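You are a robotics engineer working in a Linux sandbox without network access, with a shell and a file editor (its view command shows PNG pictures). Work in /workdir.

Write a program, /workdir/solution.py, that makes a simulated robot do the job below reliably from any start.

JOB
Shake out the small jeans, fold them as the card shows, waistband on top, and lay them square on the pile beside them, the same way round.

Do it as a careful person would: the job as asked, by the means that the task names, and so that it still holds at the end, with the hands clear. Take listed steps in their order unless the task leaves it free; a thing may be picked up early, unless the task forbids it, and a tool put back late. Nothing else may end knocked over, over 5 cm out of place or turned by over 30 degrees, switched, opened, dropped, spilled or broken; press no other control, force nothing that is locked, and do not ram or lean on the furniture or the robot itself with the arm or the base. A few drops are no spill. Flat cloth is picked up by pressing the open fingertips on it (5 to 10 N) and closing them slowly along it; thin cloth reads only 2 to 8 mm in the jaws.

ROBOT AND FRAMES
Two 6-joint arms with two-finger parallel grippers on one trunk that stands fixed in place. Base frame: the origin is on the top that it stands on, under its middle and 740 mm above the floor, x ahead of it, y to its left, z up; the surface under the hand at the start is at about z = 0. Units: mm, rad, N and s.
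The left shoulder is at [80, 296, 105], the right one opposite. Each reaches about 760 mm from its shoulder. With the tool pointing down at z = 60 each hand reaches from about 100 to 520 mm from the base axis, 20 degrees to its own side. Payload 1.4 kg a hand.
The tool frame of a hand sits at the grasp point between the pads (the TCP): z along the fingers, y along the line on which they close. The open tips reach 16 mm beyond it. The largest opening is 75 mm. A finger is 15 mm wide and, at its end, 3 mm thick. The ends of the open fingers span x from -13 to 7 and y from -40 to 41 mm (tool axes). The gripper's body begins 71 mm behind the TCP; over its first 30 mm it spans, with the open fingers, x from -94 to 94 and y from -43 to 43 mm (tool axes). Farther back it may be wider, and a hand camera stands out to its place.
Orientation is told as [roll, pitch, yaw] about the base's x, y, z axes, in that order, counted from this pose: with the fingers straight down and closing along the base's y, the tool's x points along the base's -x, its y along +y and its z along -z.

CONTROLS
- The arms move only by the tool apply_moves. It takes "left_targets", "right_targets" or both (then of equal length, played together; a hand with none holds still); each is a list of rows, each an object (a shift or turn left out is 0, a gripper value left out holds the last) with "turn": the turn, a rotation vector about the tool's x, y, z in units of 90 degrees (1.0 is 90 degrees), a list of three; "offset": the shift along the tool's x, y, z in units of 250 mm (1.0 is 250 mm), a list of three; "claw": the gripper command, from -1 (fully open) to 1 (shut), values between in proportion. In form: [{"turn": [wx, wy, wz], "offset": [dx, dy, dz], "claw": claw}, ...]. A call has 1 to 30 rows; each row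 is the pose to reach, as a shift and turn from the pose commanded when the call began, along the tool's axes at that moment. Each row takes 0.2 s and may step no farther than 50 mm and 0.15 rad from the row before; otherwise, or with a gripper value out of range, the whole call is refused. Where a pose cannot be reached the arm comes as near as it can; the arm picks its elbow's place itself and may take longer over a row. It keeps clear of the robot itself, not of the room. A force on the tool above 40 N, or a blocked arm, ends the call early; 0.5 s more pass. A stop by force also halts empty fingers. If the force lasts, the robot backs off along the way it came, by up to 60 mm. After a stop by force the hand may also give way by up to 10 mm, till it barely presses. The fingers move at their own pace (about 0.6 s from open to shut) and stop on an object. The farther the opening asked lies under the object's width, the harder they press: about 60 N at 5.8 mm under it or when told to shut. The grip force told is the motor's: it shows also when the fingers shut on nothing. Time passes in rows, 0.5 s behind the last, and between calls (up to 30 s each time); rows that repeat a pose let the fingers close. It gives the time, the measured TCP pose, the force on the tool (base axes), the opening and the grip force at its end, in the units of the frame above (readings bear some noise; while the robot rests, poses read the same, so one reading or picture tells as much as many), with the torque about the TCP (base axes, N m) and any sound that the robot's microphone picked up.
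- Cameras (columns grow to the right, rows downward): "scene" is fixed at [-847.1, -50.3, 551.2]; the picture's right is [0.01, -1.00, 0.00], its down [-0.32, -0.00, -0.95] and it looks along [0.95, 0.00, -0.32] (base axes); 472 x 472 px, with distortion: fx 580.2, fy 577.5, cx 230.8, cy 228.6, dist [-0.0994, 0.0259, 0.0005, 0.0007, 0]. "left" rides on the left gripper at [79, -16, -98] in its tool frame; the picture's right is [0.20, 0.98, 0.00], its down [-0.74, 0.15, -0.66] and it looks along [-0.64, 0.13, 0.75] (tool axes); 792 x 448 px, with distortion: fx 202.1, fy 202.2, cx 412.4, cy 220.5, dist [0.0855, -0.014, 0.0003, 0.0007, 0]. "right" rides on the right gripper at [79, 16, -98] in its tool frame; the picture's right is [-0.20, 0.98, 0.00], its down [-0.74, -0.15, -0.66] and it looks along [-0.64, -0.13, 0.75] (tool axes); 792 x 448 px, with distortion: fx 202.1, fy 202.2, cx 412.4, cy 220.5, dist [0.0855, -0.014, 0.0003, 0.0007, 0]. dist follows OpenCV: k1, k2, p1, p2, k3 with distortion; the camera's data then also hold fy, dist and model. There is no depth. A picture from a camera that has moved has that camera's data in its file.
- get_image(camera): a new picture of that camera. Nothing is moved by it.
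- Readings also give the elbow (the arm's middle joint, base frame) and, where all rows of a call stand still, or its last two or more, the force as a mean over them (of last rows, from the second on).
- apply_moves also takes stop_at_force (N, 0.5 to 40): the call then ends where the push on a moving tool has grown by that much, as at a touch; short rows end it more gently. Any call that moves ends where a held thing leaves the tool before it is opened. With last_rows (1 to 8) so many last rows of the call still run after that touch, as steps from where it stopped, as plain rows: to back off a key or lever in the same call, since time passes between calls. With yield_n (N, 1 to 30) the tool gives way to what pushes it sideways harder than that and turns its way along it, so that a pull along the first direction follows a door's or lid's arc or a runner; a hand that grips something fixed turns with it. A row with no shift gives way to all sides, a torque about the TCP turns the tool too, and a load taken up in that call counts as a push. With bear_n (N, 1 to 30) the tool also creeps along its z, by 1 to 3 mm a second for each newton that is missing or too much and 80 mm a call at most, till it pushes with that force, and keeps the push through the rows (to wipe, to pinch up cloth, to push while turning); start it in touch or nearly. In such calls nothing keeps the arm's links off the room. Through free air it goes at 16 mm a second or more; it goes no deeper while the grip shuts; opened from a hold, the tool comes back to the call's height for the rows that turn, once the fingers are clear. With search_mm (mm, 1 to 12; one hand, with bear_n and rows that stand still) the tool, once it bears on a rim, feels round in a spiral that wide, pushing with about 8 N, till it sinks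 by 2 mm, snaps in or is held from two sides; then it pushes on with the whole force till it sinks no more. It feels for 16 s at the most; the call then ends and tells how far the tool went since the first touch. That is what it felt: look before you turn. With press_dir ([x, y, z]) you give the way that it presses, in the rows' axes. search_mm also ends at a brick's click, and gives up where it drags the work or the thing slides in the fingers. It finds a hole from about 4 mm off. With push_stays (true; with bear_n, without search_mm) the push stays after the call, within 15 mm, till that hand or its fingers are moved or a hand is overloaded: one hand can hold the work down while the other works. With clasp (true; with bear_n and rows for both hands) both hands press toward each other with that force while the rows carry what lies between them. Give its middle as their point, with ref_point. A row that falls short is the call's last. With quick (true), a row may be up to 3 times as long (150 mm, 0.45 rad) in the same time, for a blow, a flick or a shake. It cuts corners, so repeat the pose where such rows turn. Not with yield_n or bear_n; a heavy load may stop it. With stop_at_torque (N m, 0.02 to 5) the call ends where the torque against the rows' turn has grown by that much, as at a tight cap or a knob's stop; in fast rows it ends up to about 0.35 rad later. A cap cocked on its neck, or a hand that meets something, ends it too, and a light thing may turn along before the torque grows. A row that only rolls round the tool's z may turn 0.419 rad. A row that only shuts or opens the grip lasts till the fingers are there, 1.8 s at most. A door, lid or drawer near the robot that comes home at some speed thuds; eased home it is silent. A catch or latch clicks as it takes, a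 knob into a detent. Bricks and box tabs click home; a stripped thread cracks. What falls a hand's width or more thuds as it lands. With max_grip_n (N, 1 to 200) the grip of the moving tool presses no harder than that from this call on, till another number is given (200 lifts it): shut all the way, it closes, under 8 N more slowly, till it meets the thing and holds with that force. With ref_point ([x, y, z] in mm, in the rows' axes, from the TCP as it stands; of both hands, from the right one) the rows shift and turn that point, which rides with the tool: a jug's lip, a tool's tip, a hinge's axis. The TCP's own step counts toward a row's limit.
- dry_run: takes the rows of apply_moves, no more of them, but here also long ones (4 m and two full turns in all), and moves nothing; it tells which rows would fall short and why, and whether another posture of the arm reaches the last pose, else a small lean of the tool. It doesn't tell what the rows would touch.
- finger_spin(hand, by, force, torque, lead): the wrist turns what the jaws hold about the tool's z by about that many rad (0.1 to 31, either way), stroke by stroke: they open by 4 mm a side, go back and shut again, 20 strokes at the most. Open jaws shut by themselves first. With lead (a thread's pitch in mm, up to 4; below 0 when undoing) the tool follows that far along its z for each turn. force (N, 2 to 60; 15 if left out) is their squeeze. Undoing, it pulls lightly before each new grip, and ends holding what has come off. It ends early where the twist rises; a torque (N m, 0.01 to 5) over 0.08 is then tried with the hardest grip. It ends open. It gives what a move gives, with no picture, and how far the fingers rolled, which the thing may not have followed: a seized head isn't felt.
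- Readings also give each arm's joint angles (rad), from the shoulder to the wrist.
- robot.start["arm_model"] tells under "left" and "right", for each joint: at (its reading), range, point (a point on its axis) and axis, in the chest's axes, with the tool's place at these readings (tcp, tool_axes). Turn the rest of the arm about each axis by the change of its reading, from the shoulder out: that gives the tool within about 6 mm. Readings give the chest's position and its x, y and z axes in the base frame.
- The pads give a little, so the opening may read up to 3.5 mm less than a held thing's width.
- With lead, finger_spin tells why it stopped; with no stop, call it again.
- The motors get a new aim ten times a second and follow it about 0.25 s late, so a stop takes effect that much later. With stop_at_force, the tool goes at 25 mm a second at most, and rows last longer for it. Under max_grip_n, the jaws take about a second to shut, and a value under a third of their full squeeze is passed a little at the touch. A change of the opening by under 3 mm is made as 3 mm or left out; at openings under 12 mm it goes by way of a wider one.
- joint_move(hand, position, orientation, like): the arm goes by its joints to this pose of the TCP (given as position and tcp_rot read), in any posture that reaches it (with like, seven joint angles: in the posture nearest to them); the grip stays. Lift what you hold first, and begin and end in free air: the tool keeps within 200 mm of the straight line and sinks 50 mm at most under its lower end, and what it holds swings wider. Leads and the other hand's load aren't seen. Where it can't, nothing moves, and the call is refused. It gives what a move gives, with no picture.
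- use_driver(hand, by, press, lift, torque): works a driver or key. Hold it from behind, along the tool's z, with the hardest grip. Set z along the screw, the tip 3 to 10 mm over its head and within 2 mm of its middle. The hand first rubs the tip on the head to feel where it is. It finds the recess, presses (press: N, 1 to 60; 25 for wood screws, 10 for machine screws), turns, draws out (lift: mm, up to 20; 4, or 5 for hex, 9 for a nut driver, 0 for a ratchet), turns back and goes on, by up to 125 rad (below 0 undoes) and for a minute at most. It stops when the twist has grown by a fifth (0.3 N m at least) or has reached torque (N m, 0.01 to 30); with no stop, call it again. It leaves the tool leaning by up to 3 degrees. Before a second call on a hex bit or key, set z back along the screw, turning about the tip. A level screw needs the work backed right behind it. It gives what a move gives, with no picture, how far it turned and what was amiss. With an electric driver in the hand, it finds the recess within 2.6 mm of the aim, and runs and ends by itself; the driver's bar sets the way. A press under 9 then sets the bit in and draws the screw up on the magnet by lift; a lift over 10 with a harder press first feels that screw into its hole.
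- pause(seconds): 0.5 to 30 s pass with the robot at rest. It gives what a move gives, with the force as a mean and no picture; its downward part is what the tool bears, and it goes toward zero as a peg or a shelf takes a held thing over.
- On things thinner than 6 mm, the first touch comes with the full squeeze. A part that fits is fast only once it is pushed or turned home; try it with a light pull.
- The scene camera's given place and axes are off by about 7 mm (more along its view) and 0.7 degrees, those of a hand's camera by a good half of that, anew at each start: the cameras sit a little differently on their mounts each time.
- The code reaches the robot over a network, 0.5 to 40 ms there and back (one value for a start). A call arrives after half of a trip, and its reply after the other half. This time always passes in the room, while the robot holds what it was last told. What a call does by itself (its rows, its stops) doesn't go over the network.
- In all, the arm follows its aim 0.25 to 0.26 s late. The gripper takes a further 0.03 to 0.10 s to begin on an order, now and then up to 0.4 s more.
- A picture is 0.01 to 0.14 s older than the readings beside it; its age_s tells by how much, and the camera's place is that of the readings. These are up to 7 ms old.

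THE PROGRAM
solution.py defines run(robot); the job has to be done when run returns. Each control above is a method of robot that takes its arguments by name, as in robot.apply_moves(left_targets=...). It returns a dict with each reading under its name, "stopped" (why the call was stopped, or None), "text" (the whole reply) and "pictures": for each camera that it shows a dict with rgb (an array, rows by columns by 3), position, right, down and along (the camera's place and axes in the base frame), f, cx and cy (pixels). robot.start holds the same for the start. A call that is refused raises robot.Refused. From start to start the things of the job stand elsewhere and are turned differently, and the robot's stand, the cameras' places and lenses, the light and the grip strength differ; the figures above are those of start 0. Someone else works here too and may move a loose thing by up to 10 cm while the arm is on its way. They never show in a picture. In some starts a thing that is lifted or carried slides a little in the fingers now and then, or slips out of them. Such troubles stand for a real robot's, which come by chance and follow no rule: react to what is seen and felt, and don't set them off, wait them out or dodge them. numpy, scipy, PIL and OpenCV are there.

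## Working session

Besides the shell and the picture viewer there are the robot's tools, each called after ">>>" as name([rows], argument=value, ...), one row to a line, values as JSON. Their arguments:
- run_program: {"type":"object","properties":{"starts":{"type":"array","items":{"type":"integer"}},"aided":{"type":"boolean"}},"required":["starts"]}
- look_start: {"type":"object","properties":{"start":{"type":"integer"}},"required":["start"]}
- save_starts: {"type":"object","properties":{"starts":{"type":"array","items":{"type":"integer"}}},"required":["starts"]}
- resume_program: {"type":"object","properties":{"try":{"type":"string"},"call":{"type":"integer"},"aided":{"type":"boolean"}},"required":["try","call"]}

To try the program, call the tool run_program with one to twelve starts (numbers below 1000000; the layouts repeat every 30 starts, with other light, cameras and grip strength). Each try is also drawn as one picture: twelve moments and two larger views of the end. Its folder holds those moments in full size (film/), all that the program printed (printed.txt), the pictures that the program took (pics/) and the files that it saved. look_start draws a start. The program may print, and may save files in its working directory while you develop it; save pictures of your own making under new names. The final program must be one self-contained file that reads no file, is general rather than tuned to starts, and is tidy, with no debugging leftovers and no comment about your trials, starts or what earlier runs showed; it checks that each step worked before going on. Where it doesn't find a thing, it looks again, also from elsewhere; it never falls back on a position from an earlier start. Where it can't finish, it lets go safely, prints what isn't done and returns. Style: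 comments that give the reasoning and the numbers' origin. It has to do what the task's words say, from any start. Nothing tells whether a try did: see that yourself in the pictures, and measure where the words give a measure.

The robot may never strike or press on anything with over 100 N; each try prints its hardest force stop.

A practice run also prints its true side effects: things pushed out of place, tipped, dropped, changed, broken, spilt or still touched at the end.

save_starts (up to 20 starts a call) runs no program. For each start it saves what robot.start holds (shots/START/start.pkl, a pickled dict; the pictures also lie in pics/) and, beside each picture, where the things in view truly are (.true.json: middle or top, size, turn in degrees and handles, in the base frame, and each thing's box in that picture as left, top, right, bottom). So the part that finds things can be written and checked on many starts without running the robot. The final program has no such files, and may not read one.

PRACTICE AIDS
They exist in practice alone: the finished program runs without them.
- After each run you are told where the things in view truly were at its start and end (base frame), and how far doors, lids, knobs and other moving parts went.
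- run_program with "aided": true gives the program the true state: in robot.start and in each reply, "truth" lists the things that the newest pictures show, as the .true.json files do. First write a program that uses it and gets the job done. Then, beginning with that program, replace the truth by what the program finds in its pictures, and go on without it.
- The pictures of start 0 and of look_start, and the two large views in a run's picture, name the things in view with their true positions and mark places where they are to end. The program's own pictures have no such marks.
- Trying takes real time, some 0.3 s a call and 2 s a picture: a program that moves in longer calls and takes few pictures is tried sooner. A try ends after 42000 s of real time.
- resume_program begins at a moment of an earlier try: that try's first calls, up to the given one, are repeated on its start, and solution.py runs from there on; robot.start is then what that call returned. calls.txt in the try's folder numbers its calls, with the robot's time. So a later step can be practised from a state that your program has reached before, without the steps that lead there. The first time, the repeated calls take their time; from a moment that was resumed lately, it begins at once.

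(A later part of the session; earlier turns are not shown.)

View /workdir/tmp/a.png

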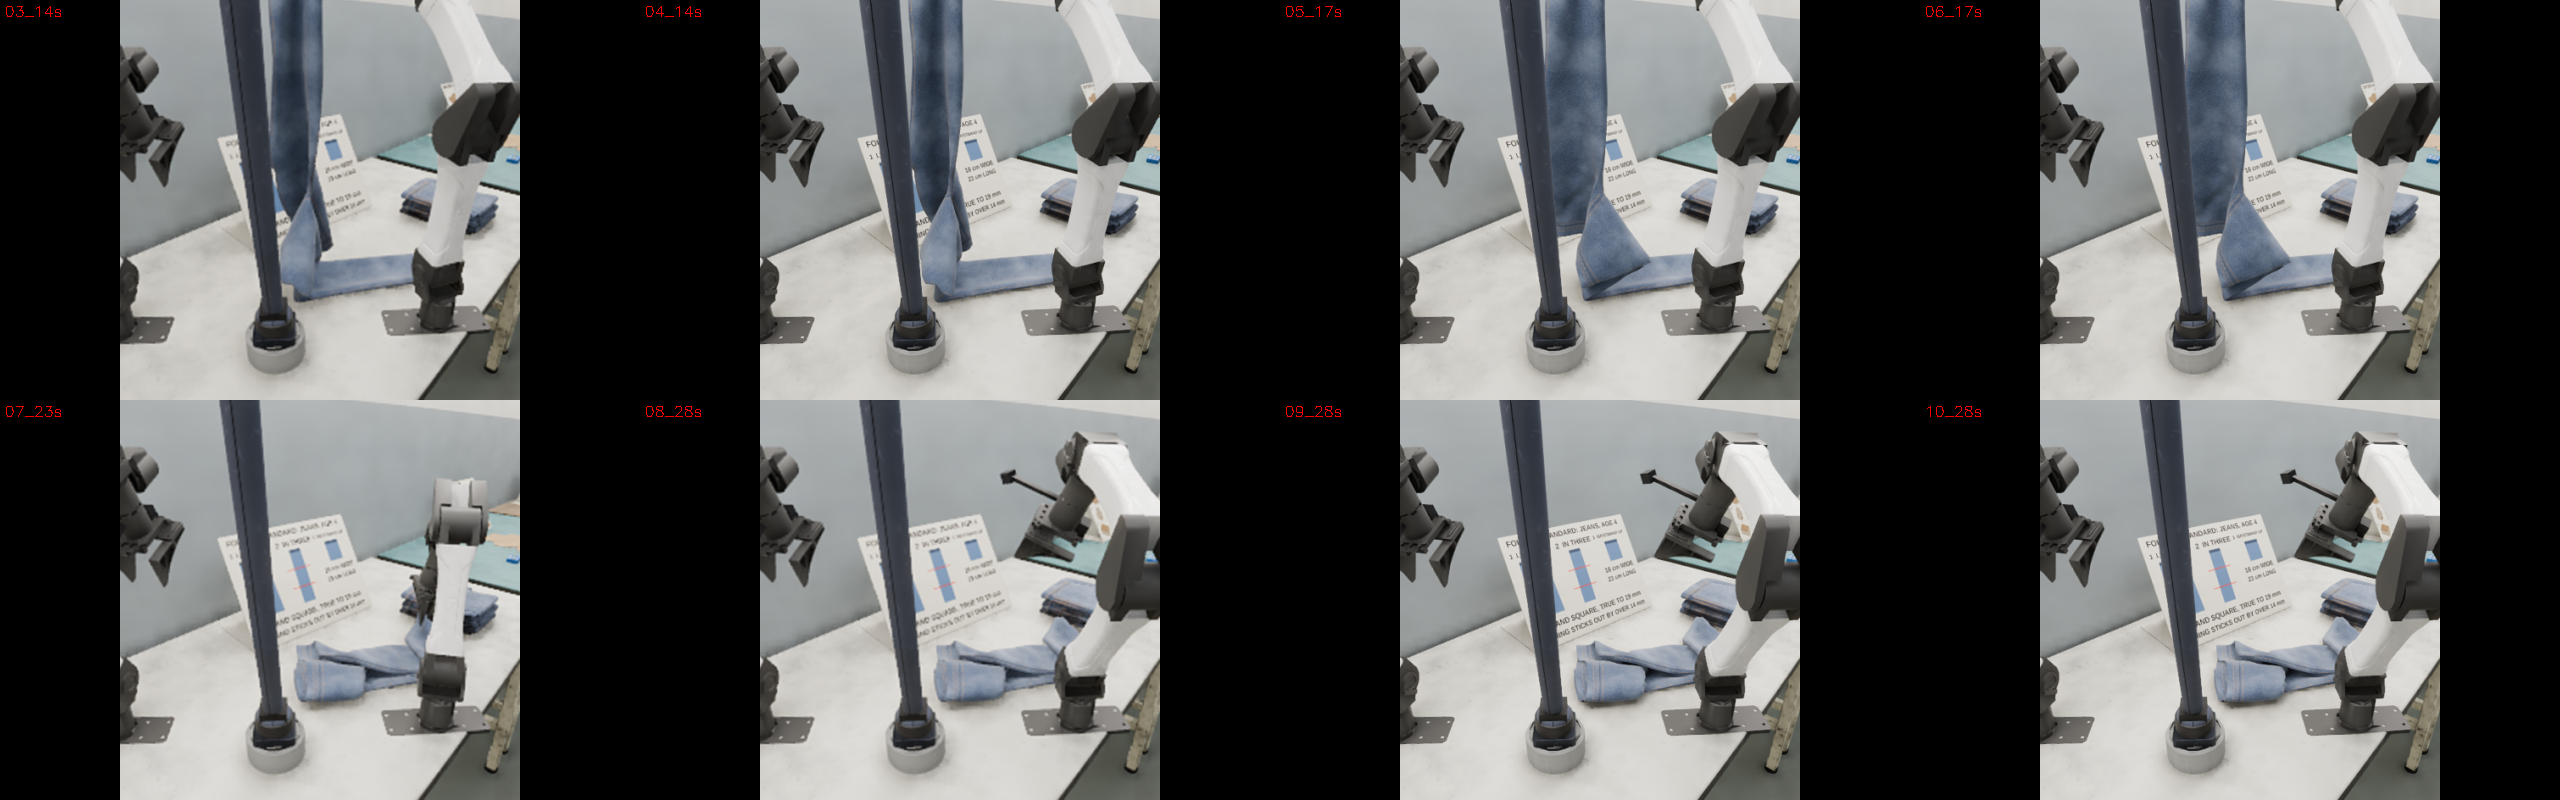

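```bash
cd /workdir && ls && wc -l dev/*.py && cat dev/base.py
```

```text
__pycache__
dev
pics
runs
shots
solution.py
start0
tmp
  100 dev/arm.py
  143 dev/base.py
   52 dev/dbg.py
   30 dev/e1.py
   25 dev/e2.py
   27 dev/e3.py
   20 dev/e4.py
   28 dev/fake.py
   32 dev/kin.py
   18 dev/last.py
   11 dev/mont.py
  143 dev/plan.py
   20 dev/tools.py
   29 dev/vis.py
  678 total
import numpy as np
import cv2
from scipy import ndimage
from scipy.optimize import least_squares, minimize
from scipy.spatial.transform import Rotation

# ------------------------------------------------------------------ the arms
# Lengths are read off robot.start["arm_model"] (mm). Joint angles are counted
# here from the posture "upper arm upright, tool straight down", with the same
# signs for both arms: turn, shoulder, elbow, wrist pitch, wrist side, roll.
SIDES = ("left", "right")
OTHER = {"left": "right", "right": "left"}
BASE = {"left": np.array([60.0, 300.0, 0.0]), "right": np.array([60.0, -300.0, 0.0])}
SHOULDER_OUT, SHOULDER_UP, UPPER_ARM, WRIST_DROP = 20.0, 105.0, 264.0, 74.0
FOREARM = np.array([245.0, 0.0, 60.0])
WRIST_TO_TCP = np.array([44.0, 0.0, 166.3])
Q_LOW = np.array([-2.58, -1.535, -1.535, -3.106, -1.535, -2.059])
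Q_HIGH = np.array([2.58, 2.059, 1.483, -0.035, 1.535, 2.059])
TOOL_DOWN = np.diag([-1.0, 1.0, -1.0])
UP = np.array([0.0, 0.0, 1.0])
TIP = 16.0          # the fingertips lie this far beyond the TCP
FULL_OPEN = 75.0


def turn_about(axis, angle):
    """Rotation matrices about a base axis (0, 1, 2) for an array of angles."""
    angle = np.asarray(angle, float)
    i, j = (axis + 1) % 3, (axis + 2) % 3
    R = np.zeros(angle.shape + (3, 3))
    R[..., axis, axis] = 1.0
    R[..., i, i] = R[..., j, j] = np.cos(angle)
    R[..., j, i] = np.sin(angle)
    R[..., i, j] = -R[..., j, i]
    return R


def rpy(roll, pitch, yaw):
    return turn_about(2, yaw) @ turn_about(1, pitch) @ turn_about(0, roll) @ TOOL_DOWN


def rotvec(R):
    return Rotation.from_matrix(R).as_rotvec()


def rotmat(v):
    return Rotation.from_rotvec(v).as_matrix()


def unit(v):
    v = np.asarray(v, float)
    return v / (np.linalg.norm(v, axis=-1, keepdims=True) + 1e-12)


def heading(angle):
    return np.array([np.cos(angle), np.sin(angle)])


def bearing(v):
    return float(np.arctan2(v[1], v[0]))


def left_of(v):
    return np.array([-v[1], v[0]])


def wrap(angle):
    return (angle + np.pi) % (2 * np.pi) - np.pi


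def at_height(xy, z):
    return np.array([xy[0], xy[1], z], float)


def joints_of(side, read):
    s = 1.0 if side == "right" else -1.0
    return np.array([s * read[0], read[1], read[3] - np.pi / 2, read[4] - np.pi / 2,
                     s * (read[5] - np.pi / 2), s * read[6]])


def chain(side, q):
    """Shoulder, elbow, knuckle and wrist points, the wrist link's axes, and the tool's pose."""
    q = np.asarray(q, float)
    Ra = turn_about(2, q[..., 0])
    shoulder = BASE[side] + Ra @ np.array([SHOULDER_OUT, 0, SHOULDER_UP])
    elbow = shoulder + Ra @ turn_about(1, q[..., 1]) @ (UPPER_ARM * UP)
    knuckle = elbow + Ra @ turn_about(1, q[..., 1] + q[..., 2]) @ FOREARM
    Rw = Ra @ turn_about(1, q[..., 1] + q[..., 2] + q[..., 3])
    wrist = knuckle - Rw @ (WRIST_DROP * UP)
    R = Rw @ turn_about(0, -q[..., 4]) @ turn_about(2, -q[..., 5]) @ TOOL_DOWN
    return shoulder, elbow, knuckle, wrist, Rw, wrist + R @ WRIST_TO_TCP, R


def fk(side, q):
    return chain(side, q)[5:]


def ik(side, p, R):
    """Joint angles for tool poses, and their least distance from a limit (rad; below 0: out of reach)."""
    w = np.asarray(p, float) - R @ WRIST_TO_TCP - BASE[side]
    a = np.arctan2(w[..., 1], w[..., 0])
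    M = turn_about(2, -a) @ R @ TOOL_DOWN
    side_turn = np.arcsin(np.clip(M[..., 1, 2], -1, 1))
    pitch = np.arctan2(M[..., 0, 2], M[..., 2, 2])
    pitch = np.where(pitch > 2.0, pitch - 2 * np.pi, pitch)
    roll = -np.arctan2(M[..., 1, 0], M[..., 1, 1])
    out = np.hypot(w[..., 0], w[..., 1])
    r = out + WRIST_DROP * np.sin(pitch) - SHOULDER_OUT
    z = w[..., 2] + WRIST_DROP * np.cos(pitch) - SHOULDER_UP
    fore, d = np.linalg.norm(FOREARM), np.hypot(r, z)
    q1 = np.arctan2(r, z) - np.arccos(np.clip((UPPER_ARM ** 2 + d ** 2 - fore ** 2) / (2 * UPPER_ARM * d), -1, 1))
    q2 = (np.pi / 2 + np.arctan2(FOREARM[2], FOREARM[0])
          - np.arccos(np.clip((UPPER_ARM ** 2 + fore ** 2 - d ** 2) / (2 * UPPER_ARM * fore), -1, 1)))
    q = np.stack([a, q1, q2, pitch - q1 - q2, side_turn, roll], -1)
    room = np.minimum(q - Q_LOW, Q_HIGH - q)
    room[..., 4] -= 0.15            # with the wrist turned fully aside, pitch and roll fall into one line
    # The arm is nearly singular when stretched, or with the wrist over its own base.
    return q, np.minimum(room.min(-1), np.minimum((UPPER_ARM + fore - d) / 100.0, (out - 90.0) / 200.0))


def camera_pose(side, p, R):
    """Place and axes (rows: right, down, along) of a hand's camera, from the mounts' nominal figures."""
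    s = 1.0 if side == "right" else -1.0
    axes = np.array([[-0.202 * s, 0.979, 0.0], [-0.738, -0.152 * s, -0.657], [-0.644, -0.133 * s, 0.754]])
    return p + R @ np.array([79.0, 16.0 * s, -98.0]), axes @ np.swapaxes(R, -1, -2)


def arm_balls(side, q, opening=FULL_OPEN):
    """The arm as balls (centres, radii): 0-3 fingers, 4-12 the rest of the hand, then wrist and links."""
    shoulder, elbow, knuckle, wrist, Rw, p, R = chain(side, q)
    h, s = opening / 2, 1.0 if side == "right" else -1.0
    hand = np.array([[-3, h + 2, 10, 6], [-3, -h - 2, 10, 6], [-10, h + 7, -25, 15], [-10, -h - 7, -25, 15],
                     [-18, h + 11, -62, 20], [-18, -h - 11, -62, 20], [-68, h + 11, -66, 17], [-68, -h - 11, -66, 17],
                     [-44, 30, -88, 34], [-44, -30, -88, 34], [-44, 0, -130, 33],
                     [88, 16 * s, -104, 22], [30, 10 * s, -115, 14]], float)
    balls = [p[..., None, :] + hand[:, :3] @ np.swapaxes(R, -1, -2)]
    links = [wrist, wrist + Rw @ np.array([52.0, 0, 0]), knuckle]
    q = np.asarray(q, float)
    heel = elbow + turn_about(2, q[..., 0]) @ turn_about(1, q[..., 1] + q[..., 2]) @ (FOREARM * UP)
    links += [knuckle + (heel - knuckle) * k for k in (0.25, 0.5, 0.75, 1.0)]
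    links += [elbow + (shoulder - elbow) * k for k in (0.0, 0.25, 0.5, 0.75, 1.0)]
    links.append(BASE[side] + 40 * UP + 0 * shoulder)
    radii = np.r_[hand[:, 3], 36, 40, 42, 32, 32, 34, 42, 48, 38, 33, 33, 44, 40]
    return np.concatenate(balls + [np.stack(links, -2)], -2), radii
```

```bash
cd /workdir && cat dev/plan.py dev/arm.py dev/vis.py
```

```text
# ------------------------------------------------------------------ keeping clear
MAST_FOOT = 52.0                                # radius of the foot of the robot's mast, at the origin
MAST_AXIS = unit([-0.36, 0.0, 1.0])             # the mast leans back
CARD_HALF, CARD_DEPTH, CARD_TOP, CARD_LEAN = 210.0, 193.0, 265.0, np.radians(22.5)


class Room:
    """What the arms must keep off: table, mast, card (with the wall behind it) and pile."""

    def __init__(self):
        self.card = None        # middle of the card's front foot, and the direction along it
        self.pile = None        # middle, direction towards the waistbands, half length, half width, top

    def card_gap(self, p):
        foot, along = self.card
        a, n, z = (p[..., :2] - foot) @ along, (p[..., :2] - foot) @ left_of(along), p[..., 2]
        c, s = np.cos(CARD_LEAN), np.sin(CARD_LEAN)
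        face = np.maximum(np.maximum(z * s - n * c, z * s + (n - CARD_DEPTH - 30) * c), z - CARD_TOP)
        return np.hypot(np.maximum(face, 0), np.maximum(abs(a) - CARD_HALF, 0))

    def pile_gap(self, p):
        middle, along, length, width, top = self.pile
        d = p[..., :2] - middle
        out = np.stack([abs(d @ along) - length, abs(d @ left_of(along)) - width, p[..., 2] - top], -1)
        return np.linalg.norm(np.maximum(out, 0), axis=-1)

    def clearance(self, side, q, opening=FULL_OPEN, other=None, floor=0.0, touching=True):
        """Least gap (mm) round the arm. With touching, the fingers may meet the table and the pile."""
        balls, radii = arm_balls(side, q, opening)
        free = slice(4 if touching else 0, 16)
        gaps = [(balls[..., free, 2] - radii[free] - floor).min(-1)]
        if self.card is not None:
            gaps.append((self.card_gap(balls) - radii).min(-1) - 8.0)   # its place is known less well
        if self.pile is not None:
            gaps.append((self.pile_gap(balls[..., free, :]) - radii[free]).min(-1))
        up = np.maximum(balls @ MAST_AXIS - 40.0, 0)
        girth = np.where(balls[..., 2] < 90 + radii, MAST_FOOT, 28.0)
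        gaps.append((np.linalg.norm(balls - up[..., None] * MAST_AXIS - 40 * UP, axis=-1) - girth - radii).min(-1))
        own = np.linalg.norm(balls[..., :13, None, :] - balls[..., None, 20:, :], axis=-1)
        gaps.append((own - radii[:13, None] - radii[20:]).min((-1, -2)))
        own = np.linalg.norm(balls[..., 11:12, :] - balls[..., 16:19, :], axis=-1)
        gaps.append((own - radii[11] - radii[16:19]).min(-1))
        if other is not None:
            far = np.linalg.norm(balls[..., :20, None, :] - other[0], axis=-1)
            gaps.append((far - radii[:20, None] - other[1]).min((-1, -2)) - 8.0)
        return np.min(gaps, 0)


ROLLS, PITCHES, SKEWS = (np.radians(np.arange(-a, a + 1, 10.0)) for a in (140, 80, 50))


def steer(room, side, tips, yaws, rolls, first=None, last=None, weights=(1.0, 2.0, 4.0), others=None, opening=12.0):
    """Tool poses that take the fingertips along a path, and the cost of the best way found.

    The tool's turn at each point is a roll about its own x, which keeps a held
    edge level, and a pitch and a skew from the given yaw, which don't. The best
    sequence on a grid of these is found by dynamic programming and smoothed.
    first and last fix some of (roll, pitch, skew) at the path's ends.
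    """
    tips, n = np.asarray(tips, float), len(tips)
    yaws, rolls = np.broadcast_to(yaws, n), np.broadcast_to(rolls, n)
    weights = np.broadcast_to(weights, (n, 3))
    axes = (ROLLS, PITCHES, SKEWS)
    grid = np.meshgrid(*axes, indexing="ij")
    turns = rpy(*grid)
    total, back = 0.0, []
    for i in range(n):
        R = turn_about(2, yaws[i]) @ turns
        q, margin = ik(side, tips[i] - TIP * R[..., 2], R)
        cost = (weights[i, 0] * (grid[0] - rolls[i]) ** 2 + weights[i, 1] * grid[1] ** 2 + weights[i, 2] * grid[2] ** 2
                + 60 * np.clip(0.14 - margin, 0, 1) ** 2 + 1000 * np.clip(0.03 - margin, 0, 1) + 100.0 * (margin < 0.02))
        near = margin > -0.05
        gap = room.clearance(side, q[near], opening, None if others is None else others[i])
        cost[near] += np.clip(25 - gap, 0, 25) ** 2 / 400 + 10 * np.clip(6 - gap, 0, 60) + 100.0 * (gap < 0)
        cost[~near] += 700
        for fixed in ([first] if i == 0 else []) + ([last] if i == n - 1 else []):
            for k, value in enumerate(fixed or ()):
                if value is not None:
                    cost = cost + 1e5 * (abs(grid[k] - axes[k][np.argmin(abs(axes[k] - value))]) > 1e-6)
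        steps = []
        for k in range(3 if i else 0):
            moves = np.stack([ndimage.shift(total, np.eye(3)[k] * d, order=0, cval=1e9) + 0.12 * d ** 4
                              for d in (-2, -1, 0, 1, 2)])
            steps.append(moves.argmin(0) - 2)
            total = moves.min(0)
        total = total + cost
        back.append(steps)
    cell = list(np.unravel_index(total.argmin(), total.shape))
    angles = []
    for steps in back[::-1]:
        angles.append([axes[k][cell[k]] for k in range(3)])
        for k in range(len(steps) - 1, -1, -1):
            cell[k] -= steps[k][tuple(cell)]
    angles = np.array(angles[::-1])
    if n > 2:
        angles[1:-1] = (angles[:-2] + 2 * angles[1:-1] + angles[2:]) / 4
    fade = np.clip(1 - np.arange(n) / min(4.0, max(n - 1.0, 1.0)), 0, 1)
    for fixed, end, share in ((first, 0, fade), (last, -1, fade[::-1])):
        for k, value in enumerate(fixed or ()):
            if value is not None:
                angles[:, k] += (value - angles[end, k]) * share
    R = rpy(angles[:, 0], angles[:, 1], angles[:, 2] + yaws)
    return list(zip(tips - TIP * R[..., 2], R)), float(total.min())


def turn_parts(R, yaw):
    """(roll, pitch, skew) of a tool's turn, as steer counts them."""
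    roll, pitch, own = Rotation.from_matrix(R @ TOOL_DOWN).as_euler("xyz")
    return roll, pitch, wrap(own - yaw)


def polyline(corners, step=35.0):
    """Points about a step apart along straight pieces."""
    corners = np.asarray(corners, float)
    points = [corners[:1]]
    for a, b in zip(corners, corners[1:]):
        n = max(1, int(round(np.linalg.norm((b - a)[:3]) / step)))
        points.append(a + (b - a) * np.arange(1, n + 1)[:, None] / n)
    return np.concatenate(points)


def free_way(room, side, start, goal, other, floor):
    """Joint angles of via points that join two postures in free air, or None."""
    def least(a, b):
        k = np.linspace(0, 1, 16)[:, None]
        q = a[..., None, :] * (1 - k) + b[..., None, :] * k
        gap = room.clearance(side, q, FULL_OPEN, other, floor, touching=False)
        return np.minimum(gap, 400 * (ik(side, *fk(side, q))[1] + 0.02)).min(-1)

    need = min(14.0, least(start, start) - 3, least(goal, goal) - 3)
    if least(start, goal) > need:
        return [goal]
    rng = np.random.default_rng(0)
    for spread in (0.25, 0.45, 0.8):
        via = start + (goal - start) * rng.random((250, 1)) + rng.normal(0, spread, (250, 6))
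        via = np.clip(via, Q_LOW + 0.05, Q_HIGH - 0.05)
        good = np.minimum(least(start, via), least(via, goal)) > need
        if good.any():
            length = abs(via - start).max(1) + abs(via - goal).max(1) + 0.2 * abs(via - (start + goal) / 2).sum(1)
            return [via[good][length[good].argmin()], goal]
    return None


# ------------------------------------------------------------------ moving
# The joints' stiffness in N mm per rad, to work out how far beyond the table
# an aim must lie for a given push.
STIFFNESS = np.array([80e3, 80e3, 80e3, 10e3, 10e3, 10e3])


class Trouble(Exception):
    """A step went wrong in a way that calls for a new look at the jeans."""


class Rig:
    """The two arms, commanded in the base frame."""

    def __init__(self, robot):
        self.robot, self.room = robot, Room()
        self.last = robot.start
        self.aim = {s: self.pose(s) for s in SIDES}
        self.claw = {s: -1.0 for s in SIDES}

    def pose(self, side):
        return np.array(self.last[side + "_position"], float), rpy(*self.last[side + "_tcp_rot"])

    def tip(self, side):
        p, R = self.pose(side)
        return p + TIP * R[:, 2]

    def joints(self, side):
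        return joints_of(side, self.last[side + "_joint angles"])

    def balls(self, side):
        return arm_balls(side, self.joints(side), self.width(side))

    def width(self, side):
        return float(self.last[side + "_gripper_width"])

    def force(self, side):
        return np.array(self.last[side + "_force"], float)

    def play(self, paths, quick=False, **options):
        """Run paths (side: list of (position, turn[, opening])) together; steps too long are split."""
        n = max(len(path) for path in paths.values())
        limit = np.array([49.0, 0.147]) * (3 if quick else 1)
        rows = {s: [(*self.aim[s], self.claw[s])] for s in paths}
        for i in range(n):
            goal = {s: path[min(i, len(path) - 1)] for s, path in paths.items()}
            start = {s: rows[s][-1] for s in paths}
            turn = {s: rotvec(start[s][1].T @ goal[s][1]) for s in paths}
            parts = max(1, *(int(np.ceil(max(np.linalg.norm(goal[s][0] - start[s][0]) / limit[0],
                                             np.linalg.norm(turn[s]) / limit[1]))) for s in paths))
            for s in paths:
                claw = 1 - 2 * goal[s][2] / FULL_OPEN if len(goal[s]) > 2 else start[s][2]
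                for k in np.arange(1, parts + 1) / parts:
                    rows[s].append((start[s][0] + (goal[s][0] - start[s][0]) * k,
                                    start[s][1] @ rotmat(turn[s] * k), float(np.clip(claw, -1, 1))))
        if quick:
            options["quick"] = True
        for i in range(1, len(rows[s]), 30):
            for s in paths:
                p0, R0 = self.aim[s]
                options[s + "_targets"] = [{"offset": (R0.T @ (p - p0) / 250.0).tolist(), "claw": claw,
                                            "turn": (rotvec(R0.T @ R) / (np.pi / 2)).tolist()}
                                           for p, R, claw in rows[s][i:i + 30]]
            self.last = self.robot.apply_moves(**options)
            note(self, "move")
            for s in paths:
                p, R, self.claw[s] = rows[s][i:i + 30][-1]
                self.aim[s] = self.pose(s) if self.last["stopped"] else (p, R)
            if self.last["stopped"]:
                raise Trouble(self.last["stopped"])

    def way_to(self, side, goal, floor=85.0, opening=FULL_OPEN, other=None):
        """Poses of a free way to a posture, with the fingers over floor (the heap is 75 mm high)."""
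        start = ik(side, *self.aim[side])[0]
        via = free_way(self.room, side, start, np.asarray(goal, float), other or self.balls(OTHER[side]), floor)
        if via is None:
            raise Trouble("no free way for the %s arm" % side)
        q = np.concatenate([a + (b - a) * np.linspace(0, 1, 120)[1:, None] for a, b in zip([start] + via, via)])
        p, R = fk(side, np.vstack([start, q]))
        size = np.maximum(np.linalg.norm(np.diff(p, axis=0), axis=1) / 46.0,
                          np.linalg.norm(rotvec(np.swapaxes(R[:-1], 1, 2) @ R[1:]), axis=1) / 0.138).cumsum()
        rows = int(np.ceil(size[-1])) or 1
        picks = np.minimum(np.searchsorted(size, size[-1] * np.arange(1, rows + 1) / rows), len(q) - 1) + 1
        return [(p[i], R[i], opening) for i in picks]

    def go(self, side, goal, **how):
        self.play({side: self.way_to(side, goal, **how)})

    def pressed(self, side, p, R, force):
        """The aim at which a tool that rests at this pose pushes with this force (base axes)."""
        q = ik(side, p, R)[0]
        moved_p, moved_R = fk(side, q + 1e-4 * np.eye(6))
        jacobian = (moved_p + TIP * moved_R[..., 2] - p - TIP * R[:, 2]) / 1e-4
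        return fk(side, q + jacobian @ force / STIFFNESS)

    def picture(self, camera):
        reply = self.robot.get_image(camera=camera)
        note(self, "picture", reply)
        return reply["pictures"][camera]

# ---------------------------------------------------------------- camera geometry
def axes_of(pic):
    return np.array([pic["right"], pic["down"], pic["along"]], float)


def project(pic, points):
    c = (np.asarray(points, float) - pic["position"]) @ axes_of(pic).T
    depth = c[..., 2]
    x, y = c[..., 0] / np.maximum(depth, 1e-6), c[..., 1] / np.maximum(depth, 1e-6)
    k1, k2, p1, p2, k3 = pic["dist"]
    r2 = x * x + y * y
    g = 1 + r2 * (k1 + r2 * (k2 + r2 * k3))
    u = pic["f"] * (x * g + 2 * p1 * x * y + p2 * (r2 + 2 * x * x)) + pic["cx"]
    v = pic["fy"] * (y * g + p1 * (r2 + 2 * y * y) + 2 * p2 * x * y) + pic["cy"]
    bad = (depth < 1) | (r2 > 4.4)
    return np.stack([np.where(bad, -1e4, u), np.where(bad, -1e4, v)], -1)


def rays(pic, pixels):
    K = np.array([[pic["f"], 0, pic["cx"]], [0, pic["fy"], pic["cy"]], [0, 0, 1]])
    n = cv2.undistortPointsIter(np.asarray(pixels, float).reshape(-1, 1, 2), K, np.array(pic["dist"], float),
                                None, None, (cv2.TERM_CRITERIA_COUNT, 20, 0)).reshape(-1, 2)
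    return np.c_[n, np.ones(len(n))] @ axes_of(pic)


def on_plane(pic, pixels, z):
    d = rays(pic, pixels)
    return pic["position"] + d * ((z - pic["position"][2]) / d[:, 2])[:, None]
```

```bash
cd /workdir && cat dev/dbg.py dev/e4.py dev/tools.py dev/mont.py dev/last.py dev/fake.py dev/mk.sh
```

```text
import time, os, pickle
T0=time.time()
LOG=open('log.txt','w')
def log(*a):
    print(*a, file=LOG, flush=True)
CALLS=[0]
def note(rig, tag, reply=None):
    CALLS[0]+=1
    if reply is not None:
        rig.truth=reply.get('truth') or getattr(rig,'truth',None)
        cam=list(reply['pictures'])[0]
        t=[t for t in reply.get('truth') or [] if t['name']=='small jeans']
        log(CALLS[0],'pic',cam,*([{k:t[0][k] for k in ('top_z','own_corners','neck','lies_open')}] if t else []))
        return
    L = rig.last
    log(CALLS[0], tag, 't', L['t'], 'wall', round(time.time()-T0), *[f"| {s[0]} tip {np.round(rig.tip(s)).astype(int).tolist()} F {np.round(rig.force(s),1).tolist()} w {rig.width(s)}" for s in SIDES], L['stopped'] or '', *[l for l in L['text'].split('\n') if 'reach' in l or 'sound' in l or 'heard' in l])
def variant():
    return int(os.getcwd().split('start')[-1].split('_')[0])//30
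def true_room(rig):
    for t in rig.robot.start.get('truth') or []:
        if 'card' in t['name']:
            a=heading(np.radians(t['yaw'])); rig.room.card=(np.array(t['centre'][:2])-96.5*left_of(a),a)
        if 'folded' in t['name'] and t['centre'][2]>60:
            rig.room.pile=(np.array(t['centre'][:2]),heading(np.radians(t['yaw']+90)),123,98,77)
def jeans_truth(rig):
    return [t for t in (getattr(rig,'truth',None) or rig.robot.start['truth']) if t['name']=='small jeans'][0]
VIEW={'right':np.array([0.0, -0.547, 0.134, -0.095, -0.241, 1.99]),'left':np.array([-1.0,-0.3,-0.1,-0.095,0.241,-1.99])}
PARK={'right':np.array([-0.6, -0.547, 0.134, -0.095, 0, 0]),'left':np.array([-0.3, -0.547, 0.134, -0.095, 0, 0])}
def above(pose,h): return (pose[0]+[0,0,h],pose[1])
def best_path(rig, side, tips, yaw, rolls, first=(0,None,0), **kw):
    out=[steer(rig.room, side, tips, yaw+k*np.pi, np.asarray(rolls)*(1-2*k), first=first, **kw) for k in (0,1)]
    log('plan costs',[round(o[1],1) for o in out])
    return min(out,key=lambda o:o[1])[0]
def pinch(rig, poses, force=7.0, rows=6, opening=75., hover=90):
    for s,pose in poses.items():
        rig.go(s, ik(s,*above(pose,hover))[0], opening=opening)
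    paths={}
    for s,pose in poses.items():
        pr=rig.pressed(s,*pose,-force*UP)
        paths[s]=[above(pose,h) for h in np.linspace(hover,10,3)[1:]]+[pose,pr,pr]+[(*pr,w) for w in np.linspace(opening,0,rows+1)[1:]]+[pr]
    rig.play(paths)
    for s,pose in poses.items(): log('   dq',np.round(ik(s,*rig.aim[s])[0]-rig.joints(s),3), rig.last[s+'_wrist_torque'])
def shake(rig, sides, d, n=3):
    paths={}
    for s in sides:
        p,R=rig.aim[s]; paths[s]=[(p+np.array(d)*k,R) for k in [1,1,0,0]*n]+[(p,R)]*2
    rig.play(paths,quick=True)
def let_go(rig, sides, h=90):
    rig.play({s:[(*rig.aim[s],50)]*2+[above(rig.aim[s],k) for k in (h/3,2*h/3,h)] for s in sides})
def overview(rig):
    rig.go('right',VIEW['right']); rig.picture('right'); rig.picture('scene')

def run(robot):
    rig = Rig(robot); true_room(rig); V=variant()
    rig.go('left', PARK['left'])
    D=np.radians
    hemA=[228,-310,3]; tri=[262,-80,25]; tritip=[315,-100,12]; neck=[283,-28,6]
    RIGHT=[380,-370,30]; LEFT=[120,110,30]
    side='right'
    spec={0:(neck,D(0),[200,-20,640],RIGHT),1:(neck,D(90),[200,-20,640],RIGHT),2:(neck,D(45),[200,-20,640],RIGHT),
          3:(hemA,D(12),[200,-30,640],RIGHT),4:(hemA,D(12),[270,-160,600],[230,-60,300],LEFT),5:(hemA,D(12),[200,-30,640],[280,-150,400],[330,-330,200],[250,-520,30]),
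          6:(tri,D(0),[250,-90,300],RIGHT),7:(tri,D(0),[220,-60,640],RIGHT),8:(tritip,D(0),[260,-80,330],LEFT),
          9:(tritip,D(0),[220,-60,640],RIGHT),10:(tritip,D(0),[290,-120,200],[400,-330,30]),11:([130,10,15],D(0),[200,-30,640],RIGHT)}[V]
    g,yaw,top,*rest=spec
    up=polyline([g,np.array(g)+[0,0,70],top]); down=polyline([top]+rest)[1:]
    path=best_path(rig,side,np.vstack([up,down]),yaw,0.0,weights=(0.3,1,2))
    pinch(rig,{side:path[0]})
    rig.play({side:path[:len(up)]}); rig.picture('scene')
    if top[2]>600: shake(rig,[side],[0,0,-70]); rig.picture('scene')
    rig.play({side:path[len(up):]})
    let_go(rig,[side]); overview(rig)
import sys,json,pickle,glob,os
exec(open('/workdir/dev/base.py').read()); exec(open('/workdir/dev/vis.py').read())
np.set_printoptions(precision=2,suppress=True,linewidth=170)
def load(f):
    d=json.load(open(f[:-4]+'.json')); d={k:(np.array(v) if isinstance(v,list) else v) for k,v in d.items()}
    d['rgb']=cv2.imread(f)[:,:,::-1].copy(); return d
def plan(pic,z=0,x=(-250,750),y=(-750,450),s=1.0,grid=100):
    X,Y=np.meshgrid(np.arange(x[1],x[0],-1/s),np.arange(y[1],y[0],-1/s),indexing='ij')
    uv=project(pic,np.stack([X,Y,np.full_like(X,z)],-1)).astype(np.float32)
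    im=cv2.remap(pic['rgb'][:,:,::-1],uv[...,0],uv[...,1],cv2.INTER_CUBIC)
    if grid:
        o=im.copy()
        for gx in range(-1000,1000,grid):
            r=int((x[1]-gx)*s); cv2.line(o,(0,r),(9999,r),(0,255,255),1); cv2.putText(im,str(gx),(2,r-2),0,.4,(0,0,255)); cv2.putText(o,str(gx),(2,r-2),0,.4,(0,0,255))
            c=int((y[1]-gx)*s); cv2.line(o,(c,0),(c,9999),(0,255,255),1); cv2.putText(im,str(gx),(c+2,12),0,.4,(0,0,255)); cv2.putText(o,str(gx),(c+2,12),0,.4,(0,0,255))
        im=cv2.addWeighted(im,.7,o,.3,0)
    return im
def mark(im,p,x=(-250,750),y=(-750,450),s=1.0,col=(0,0,255),txt=None):
    q=(int((y[1]-p[1])*s),int((x[1]-p[0])*s)); cv2.circle(im,q,3,col,-1)
    if txt: cv2.putText(im,txt,q,0,.45,col)
import sys,cv2,numpy as np
# mont.py out cols scale files...
out,cols,sc=sys.argv[1],int(sys.argv[2]),float(sys.argv[3])
ims=[]
for f in sys.argv[4:]:
    im=cv2.imread(f); im=cv2.resize(im,None,fx=sc,fy=sc,interpolation=cv2.INTER_AREA if sc<1 else cv2.INTER_CUBIC)
    cv2.putText(im,f.split('/')[-1][:-4],(4,16),0,0.5,(0,0,255),1); ims.append(im)
H=max(i.shape[0] for i in ims); W=max(i.shape[1] for i in ims)
ims=[cv2.copyMakeBorder(i,0,H-i.shape[0],0,W-i.shape[1],0) for i in ims]
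while len(ims)%cols: ims.append(np.zeros_like(ims[0]))
cv2.imwrite(out,np.vstack([np.hstack(ims[r:r+cols]) for r in range(0,len(ims),cols)]))
# last.py RUNPREFIX [index from end] : plan views of the last 'right' picture of each start
exec(open('/workdir/dev/tools.py').read())
import re
pre=sys.argv[1]; idx=int(sys.argv[2]) if len(sys.argv)>2 else -1
X=(20,520);Y=(-560,200);S=0.8
ims=[]
for d in sorted(glob.glob(f'/workdir/runs/{pre}_start*'),key=lambda d:int(re.findall(r'start(\d+)',d)[0])):
    fs=sorted(glob.glob(d+'/pics/*right.png')); 
    if len(fs)<abs(idx)+1: continue
    im=plan(load(fs[idx]),z=10,x=X,y=Y,s=S,grid=0)
    L=[l for l in open(d+'/log.txt') if 'own_corners' in l and 'pic right' in l]
    if len(L)>=abs(idx):
        t=eval(L[idx][L[idx].index('{'):])
        for q,c in zip(t['own_corners']+[t['neck']],[(0,255,0),(0,255,0),(0,0,255),(0,0,255),(0,255,255)]): mark(im,q,X,Y,S,c)
    cv2.putText(im,d.split('_',1)[1],(5,20),0,.6,(0,0,255),2); ims.append(im)
C=3
while len(ims)%C: ims.append(ims[0]*0)
cv2.imwrite('/workdir/tmp/a.png',np.vstack([np.hstack(ims[r:r+C]) for r in range(0,len(ims),C)]))
# kinematic stand-in for the robot: checks that the program runs, no cloth
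import sys,os,pickle,json,runpy,time,numpy as np
st=int(sys.argv[1]); d=f'/workdir/tmp/fake_start{st}'; os.makedirs(d,exist_ok=True); os.chdir(d)
G=runpy.run_path('/workdir/solution.py')
class Fake:
    class Refused(Exception): pass
    def __init__(s):
        s.start=pickle.load(open(f'/workdir/shots/{st%30}/start.pkl','rb')); T={}
        for c in('scene','left','right'):
            for t in json.load(open(f'/workdir/shots/{st%30}/pics/000_{c}.true.json'))['things']: T[t['name'],t['centre'][2]]=t
        s.start['truth']=list(T.values()); s.s=dict(s.start)
    def apply_moves(s,quick=False,**k):
        s.s=dict(s.s); txt=''
        for side in('left','right'):
            rows=k.get(side+'_targets')
            if not rows: continue
            p0=np.array(s.s[side+'_position']); R0=G['rpy'](*s.s[side+'_tcp_rot'])
            for i,r in enumerate(rows):
                p=p0+R0@np.array(r['offset'])*250; R=R0@G['rotmat'](np.array(r['turn'])*np.pi/2); q,m=G['ik'](side,p,R)
                if m<-0.02: txt+=f' reach {side} {i} {m:.2f}'
            g=1 if side=='right' else -1
            s.s[side+'_position']=p; s.s[side+'_tcp_rot']=G['Rotation'].from_matrix(R@G['TOOL_DOWN']).as_euler('xyz')
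            s.s[side+'_joint angles']=[g*q[0],q[1],0,q[2]+np.pi/2,q[3]+np.pi/2,g*q[4]+np.pi/2,g*q[5]]; s.s[side+'_gripper_width']=max(8,round(37.5*(1-r['claw'])))
            n=len(rows)
        s.s['t']=round(s.s['t']+n*.2+.5,1); s.s['text']=txt; return s.s
    def get_image(s,camera): return {'pictures':{camera:s.start['pictures'][camera]},'truth':s.start['truth']}
    def pause(s,seconds): return s.s
G['run'](Fake())
#!/bin/bash
# usage: mk.sh part1 part2 ... -> solution.py
cd /workdir/dev; cat "$@" > ../solution.py; python3 -m py_compile ../solution.py
```

```bash
cd /workdir && ls runs | head -50; ls runs/007_start287 runs/007_start287/film runs/007_start287/pics; cat runs/007_start287/log.txt; cat runs/007_start287/printed.txt | head -30
```

```text
003_start0
004_start0
005_start17
006_start12
006_start16
006_start18
006_start8
007_start107
007_start137
007_start167
007_start17
007_start197
007_start227
007_start257
007_start287
007_start317
007_start347
007_start47
007_start77
runs/007_start287:
calls.txt
film
film.png
log.txt
pics
printed.txt
solution.py

runs/007_start287/film:
00_0s.png
01_9s.png
02_9s.png
03_14s.png
04_14s.png
05_17s.png
06_17s.png
07_23s.png
08_28s.png
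09_28s.png
10_28s.png
11_28s.png

runs/007_start287/pics:
000_left.json
000_left.png
000_right.json
000_right.png
000_scene.json
000_scene.png
007_scene.json
007_scene.png
009_scene.json
009_scene.png
015_right.json
015_right.png
016_scene.json
016_scene.png
1 move t 1.6 wall 1 | l tip [223, 249, 237] F [1.1, 0.6, -0.1] w 74.9 | r tip [396, -296, 106] F [-0.3, -0.9, 0.4] w 74.9 
plan costs [21.5, 982.7]
2 move t 3.7 wall 3 | l tip [223, 249, 237] F [0.2, 0.4, -0.3] w 74.9 | r tip [314, -101, 102] F [0.7, 1.1, 0.4] w 74.9 
3 move t 8.8 wall 87 | l tip [223, 249, 237] F [0.3, 0.3, -1.0] w 74.9 | r tip [315, -100, 7] F [0.3, 0.1, 3.9] w 4.8 
   dq [ 0.002  0.02   0.004 -0.007  0.017 -0.002] [0.02, -0.04, 0.0]
4 move t 13.9 wall 169 | l tip [223, 249, 237] F [1.2, 0.8, -0.1] w 74.9 | r tip [224, -61, 635] F [0.7, 0.5, 0.3] w 4.8 
5 pic scene {'top_z': 651.0, 'own_corners': [[182.0, -359.0, 9.0], [222.0, -75.0, 614.0], [250.0, -31.0, 84.0], [197.0, -22.0, 36.0]], 'neck': [228.0, -114.0, 71.0], 'lies_open': 0.28}
6 move t 17.2 wall 220 | l tip [223, 249, 237] F [0.5, -0.2, -0.5] w 74.9 | r tip [220, -62, 638] F [-0.6, -0.7, -3.2] w 4.8 
7 pic scene {'top_z': 655.0, 'own_corners': [[182.0, -359.0, 10.0], [218.0, -76.0, 617.0], [250.0, 5.0, 90.0], [127.0, -53.0, 39.0]], 'neck': [235.0, -63.0, 70.0], 'lies_open': 0.27}
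8 move t 22.6 wall 285 | l tip [223, 249, 237] F [0.0, 0.7, -0.3] w 74.9 | r tip [382, -369, 34] F [-1.7, 0.9, -0.8] w 4.6 
9 move t 24.5 wall 301 | l tip [223, 249, 237] F [0.2, 0.3, -1.0] w 74.9 | r tip [380, -369, 117] F [-1.1, -0.2, -0.8] w 49.4 
10 move t 28.1 wall 303 | l tip [223, 249, 237] F [1.6, 0.2, -0.4] w 74.9 | r tip [277, -217, 283] F [-0.1, -1.6, 1.6] w 74.4 
11 pic right {'top_z': 68.0, 'own_corners': [[182.0, -359.0, 11.0], [380.0, -395.0, 2.0], [324.0, -37.0, 15.0], [117.0, -51.0, 17.0]], 'neck': [237.0, -37.0, 24.0], 'lies_open': 0.38}
12 pic scene {'top_z': 68.0, 'own_corners': [[182.0, -359.0, 11.0], [380.0, -395.0, 2.0], [324.0, -37.0, 15.0], [117.0, -51.0, 17.0]], 'neck': [237.0, -37.0, 24.0], 'lies_open': 0.38}
```

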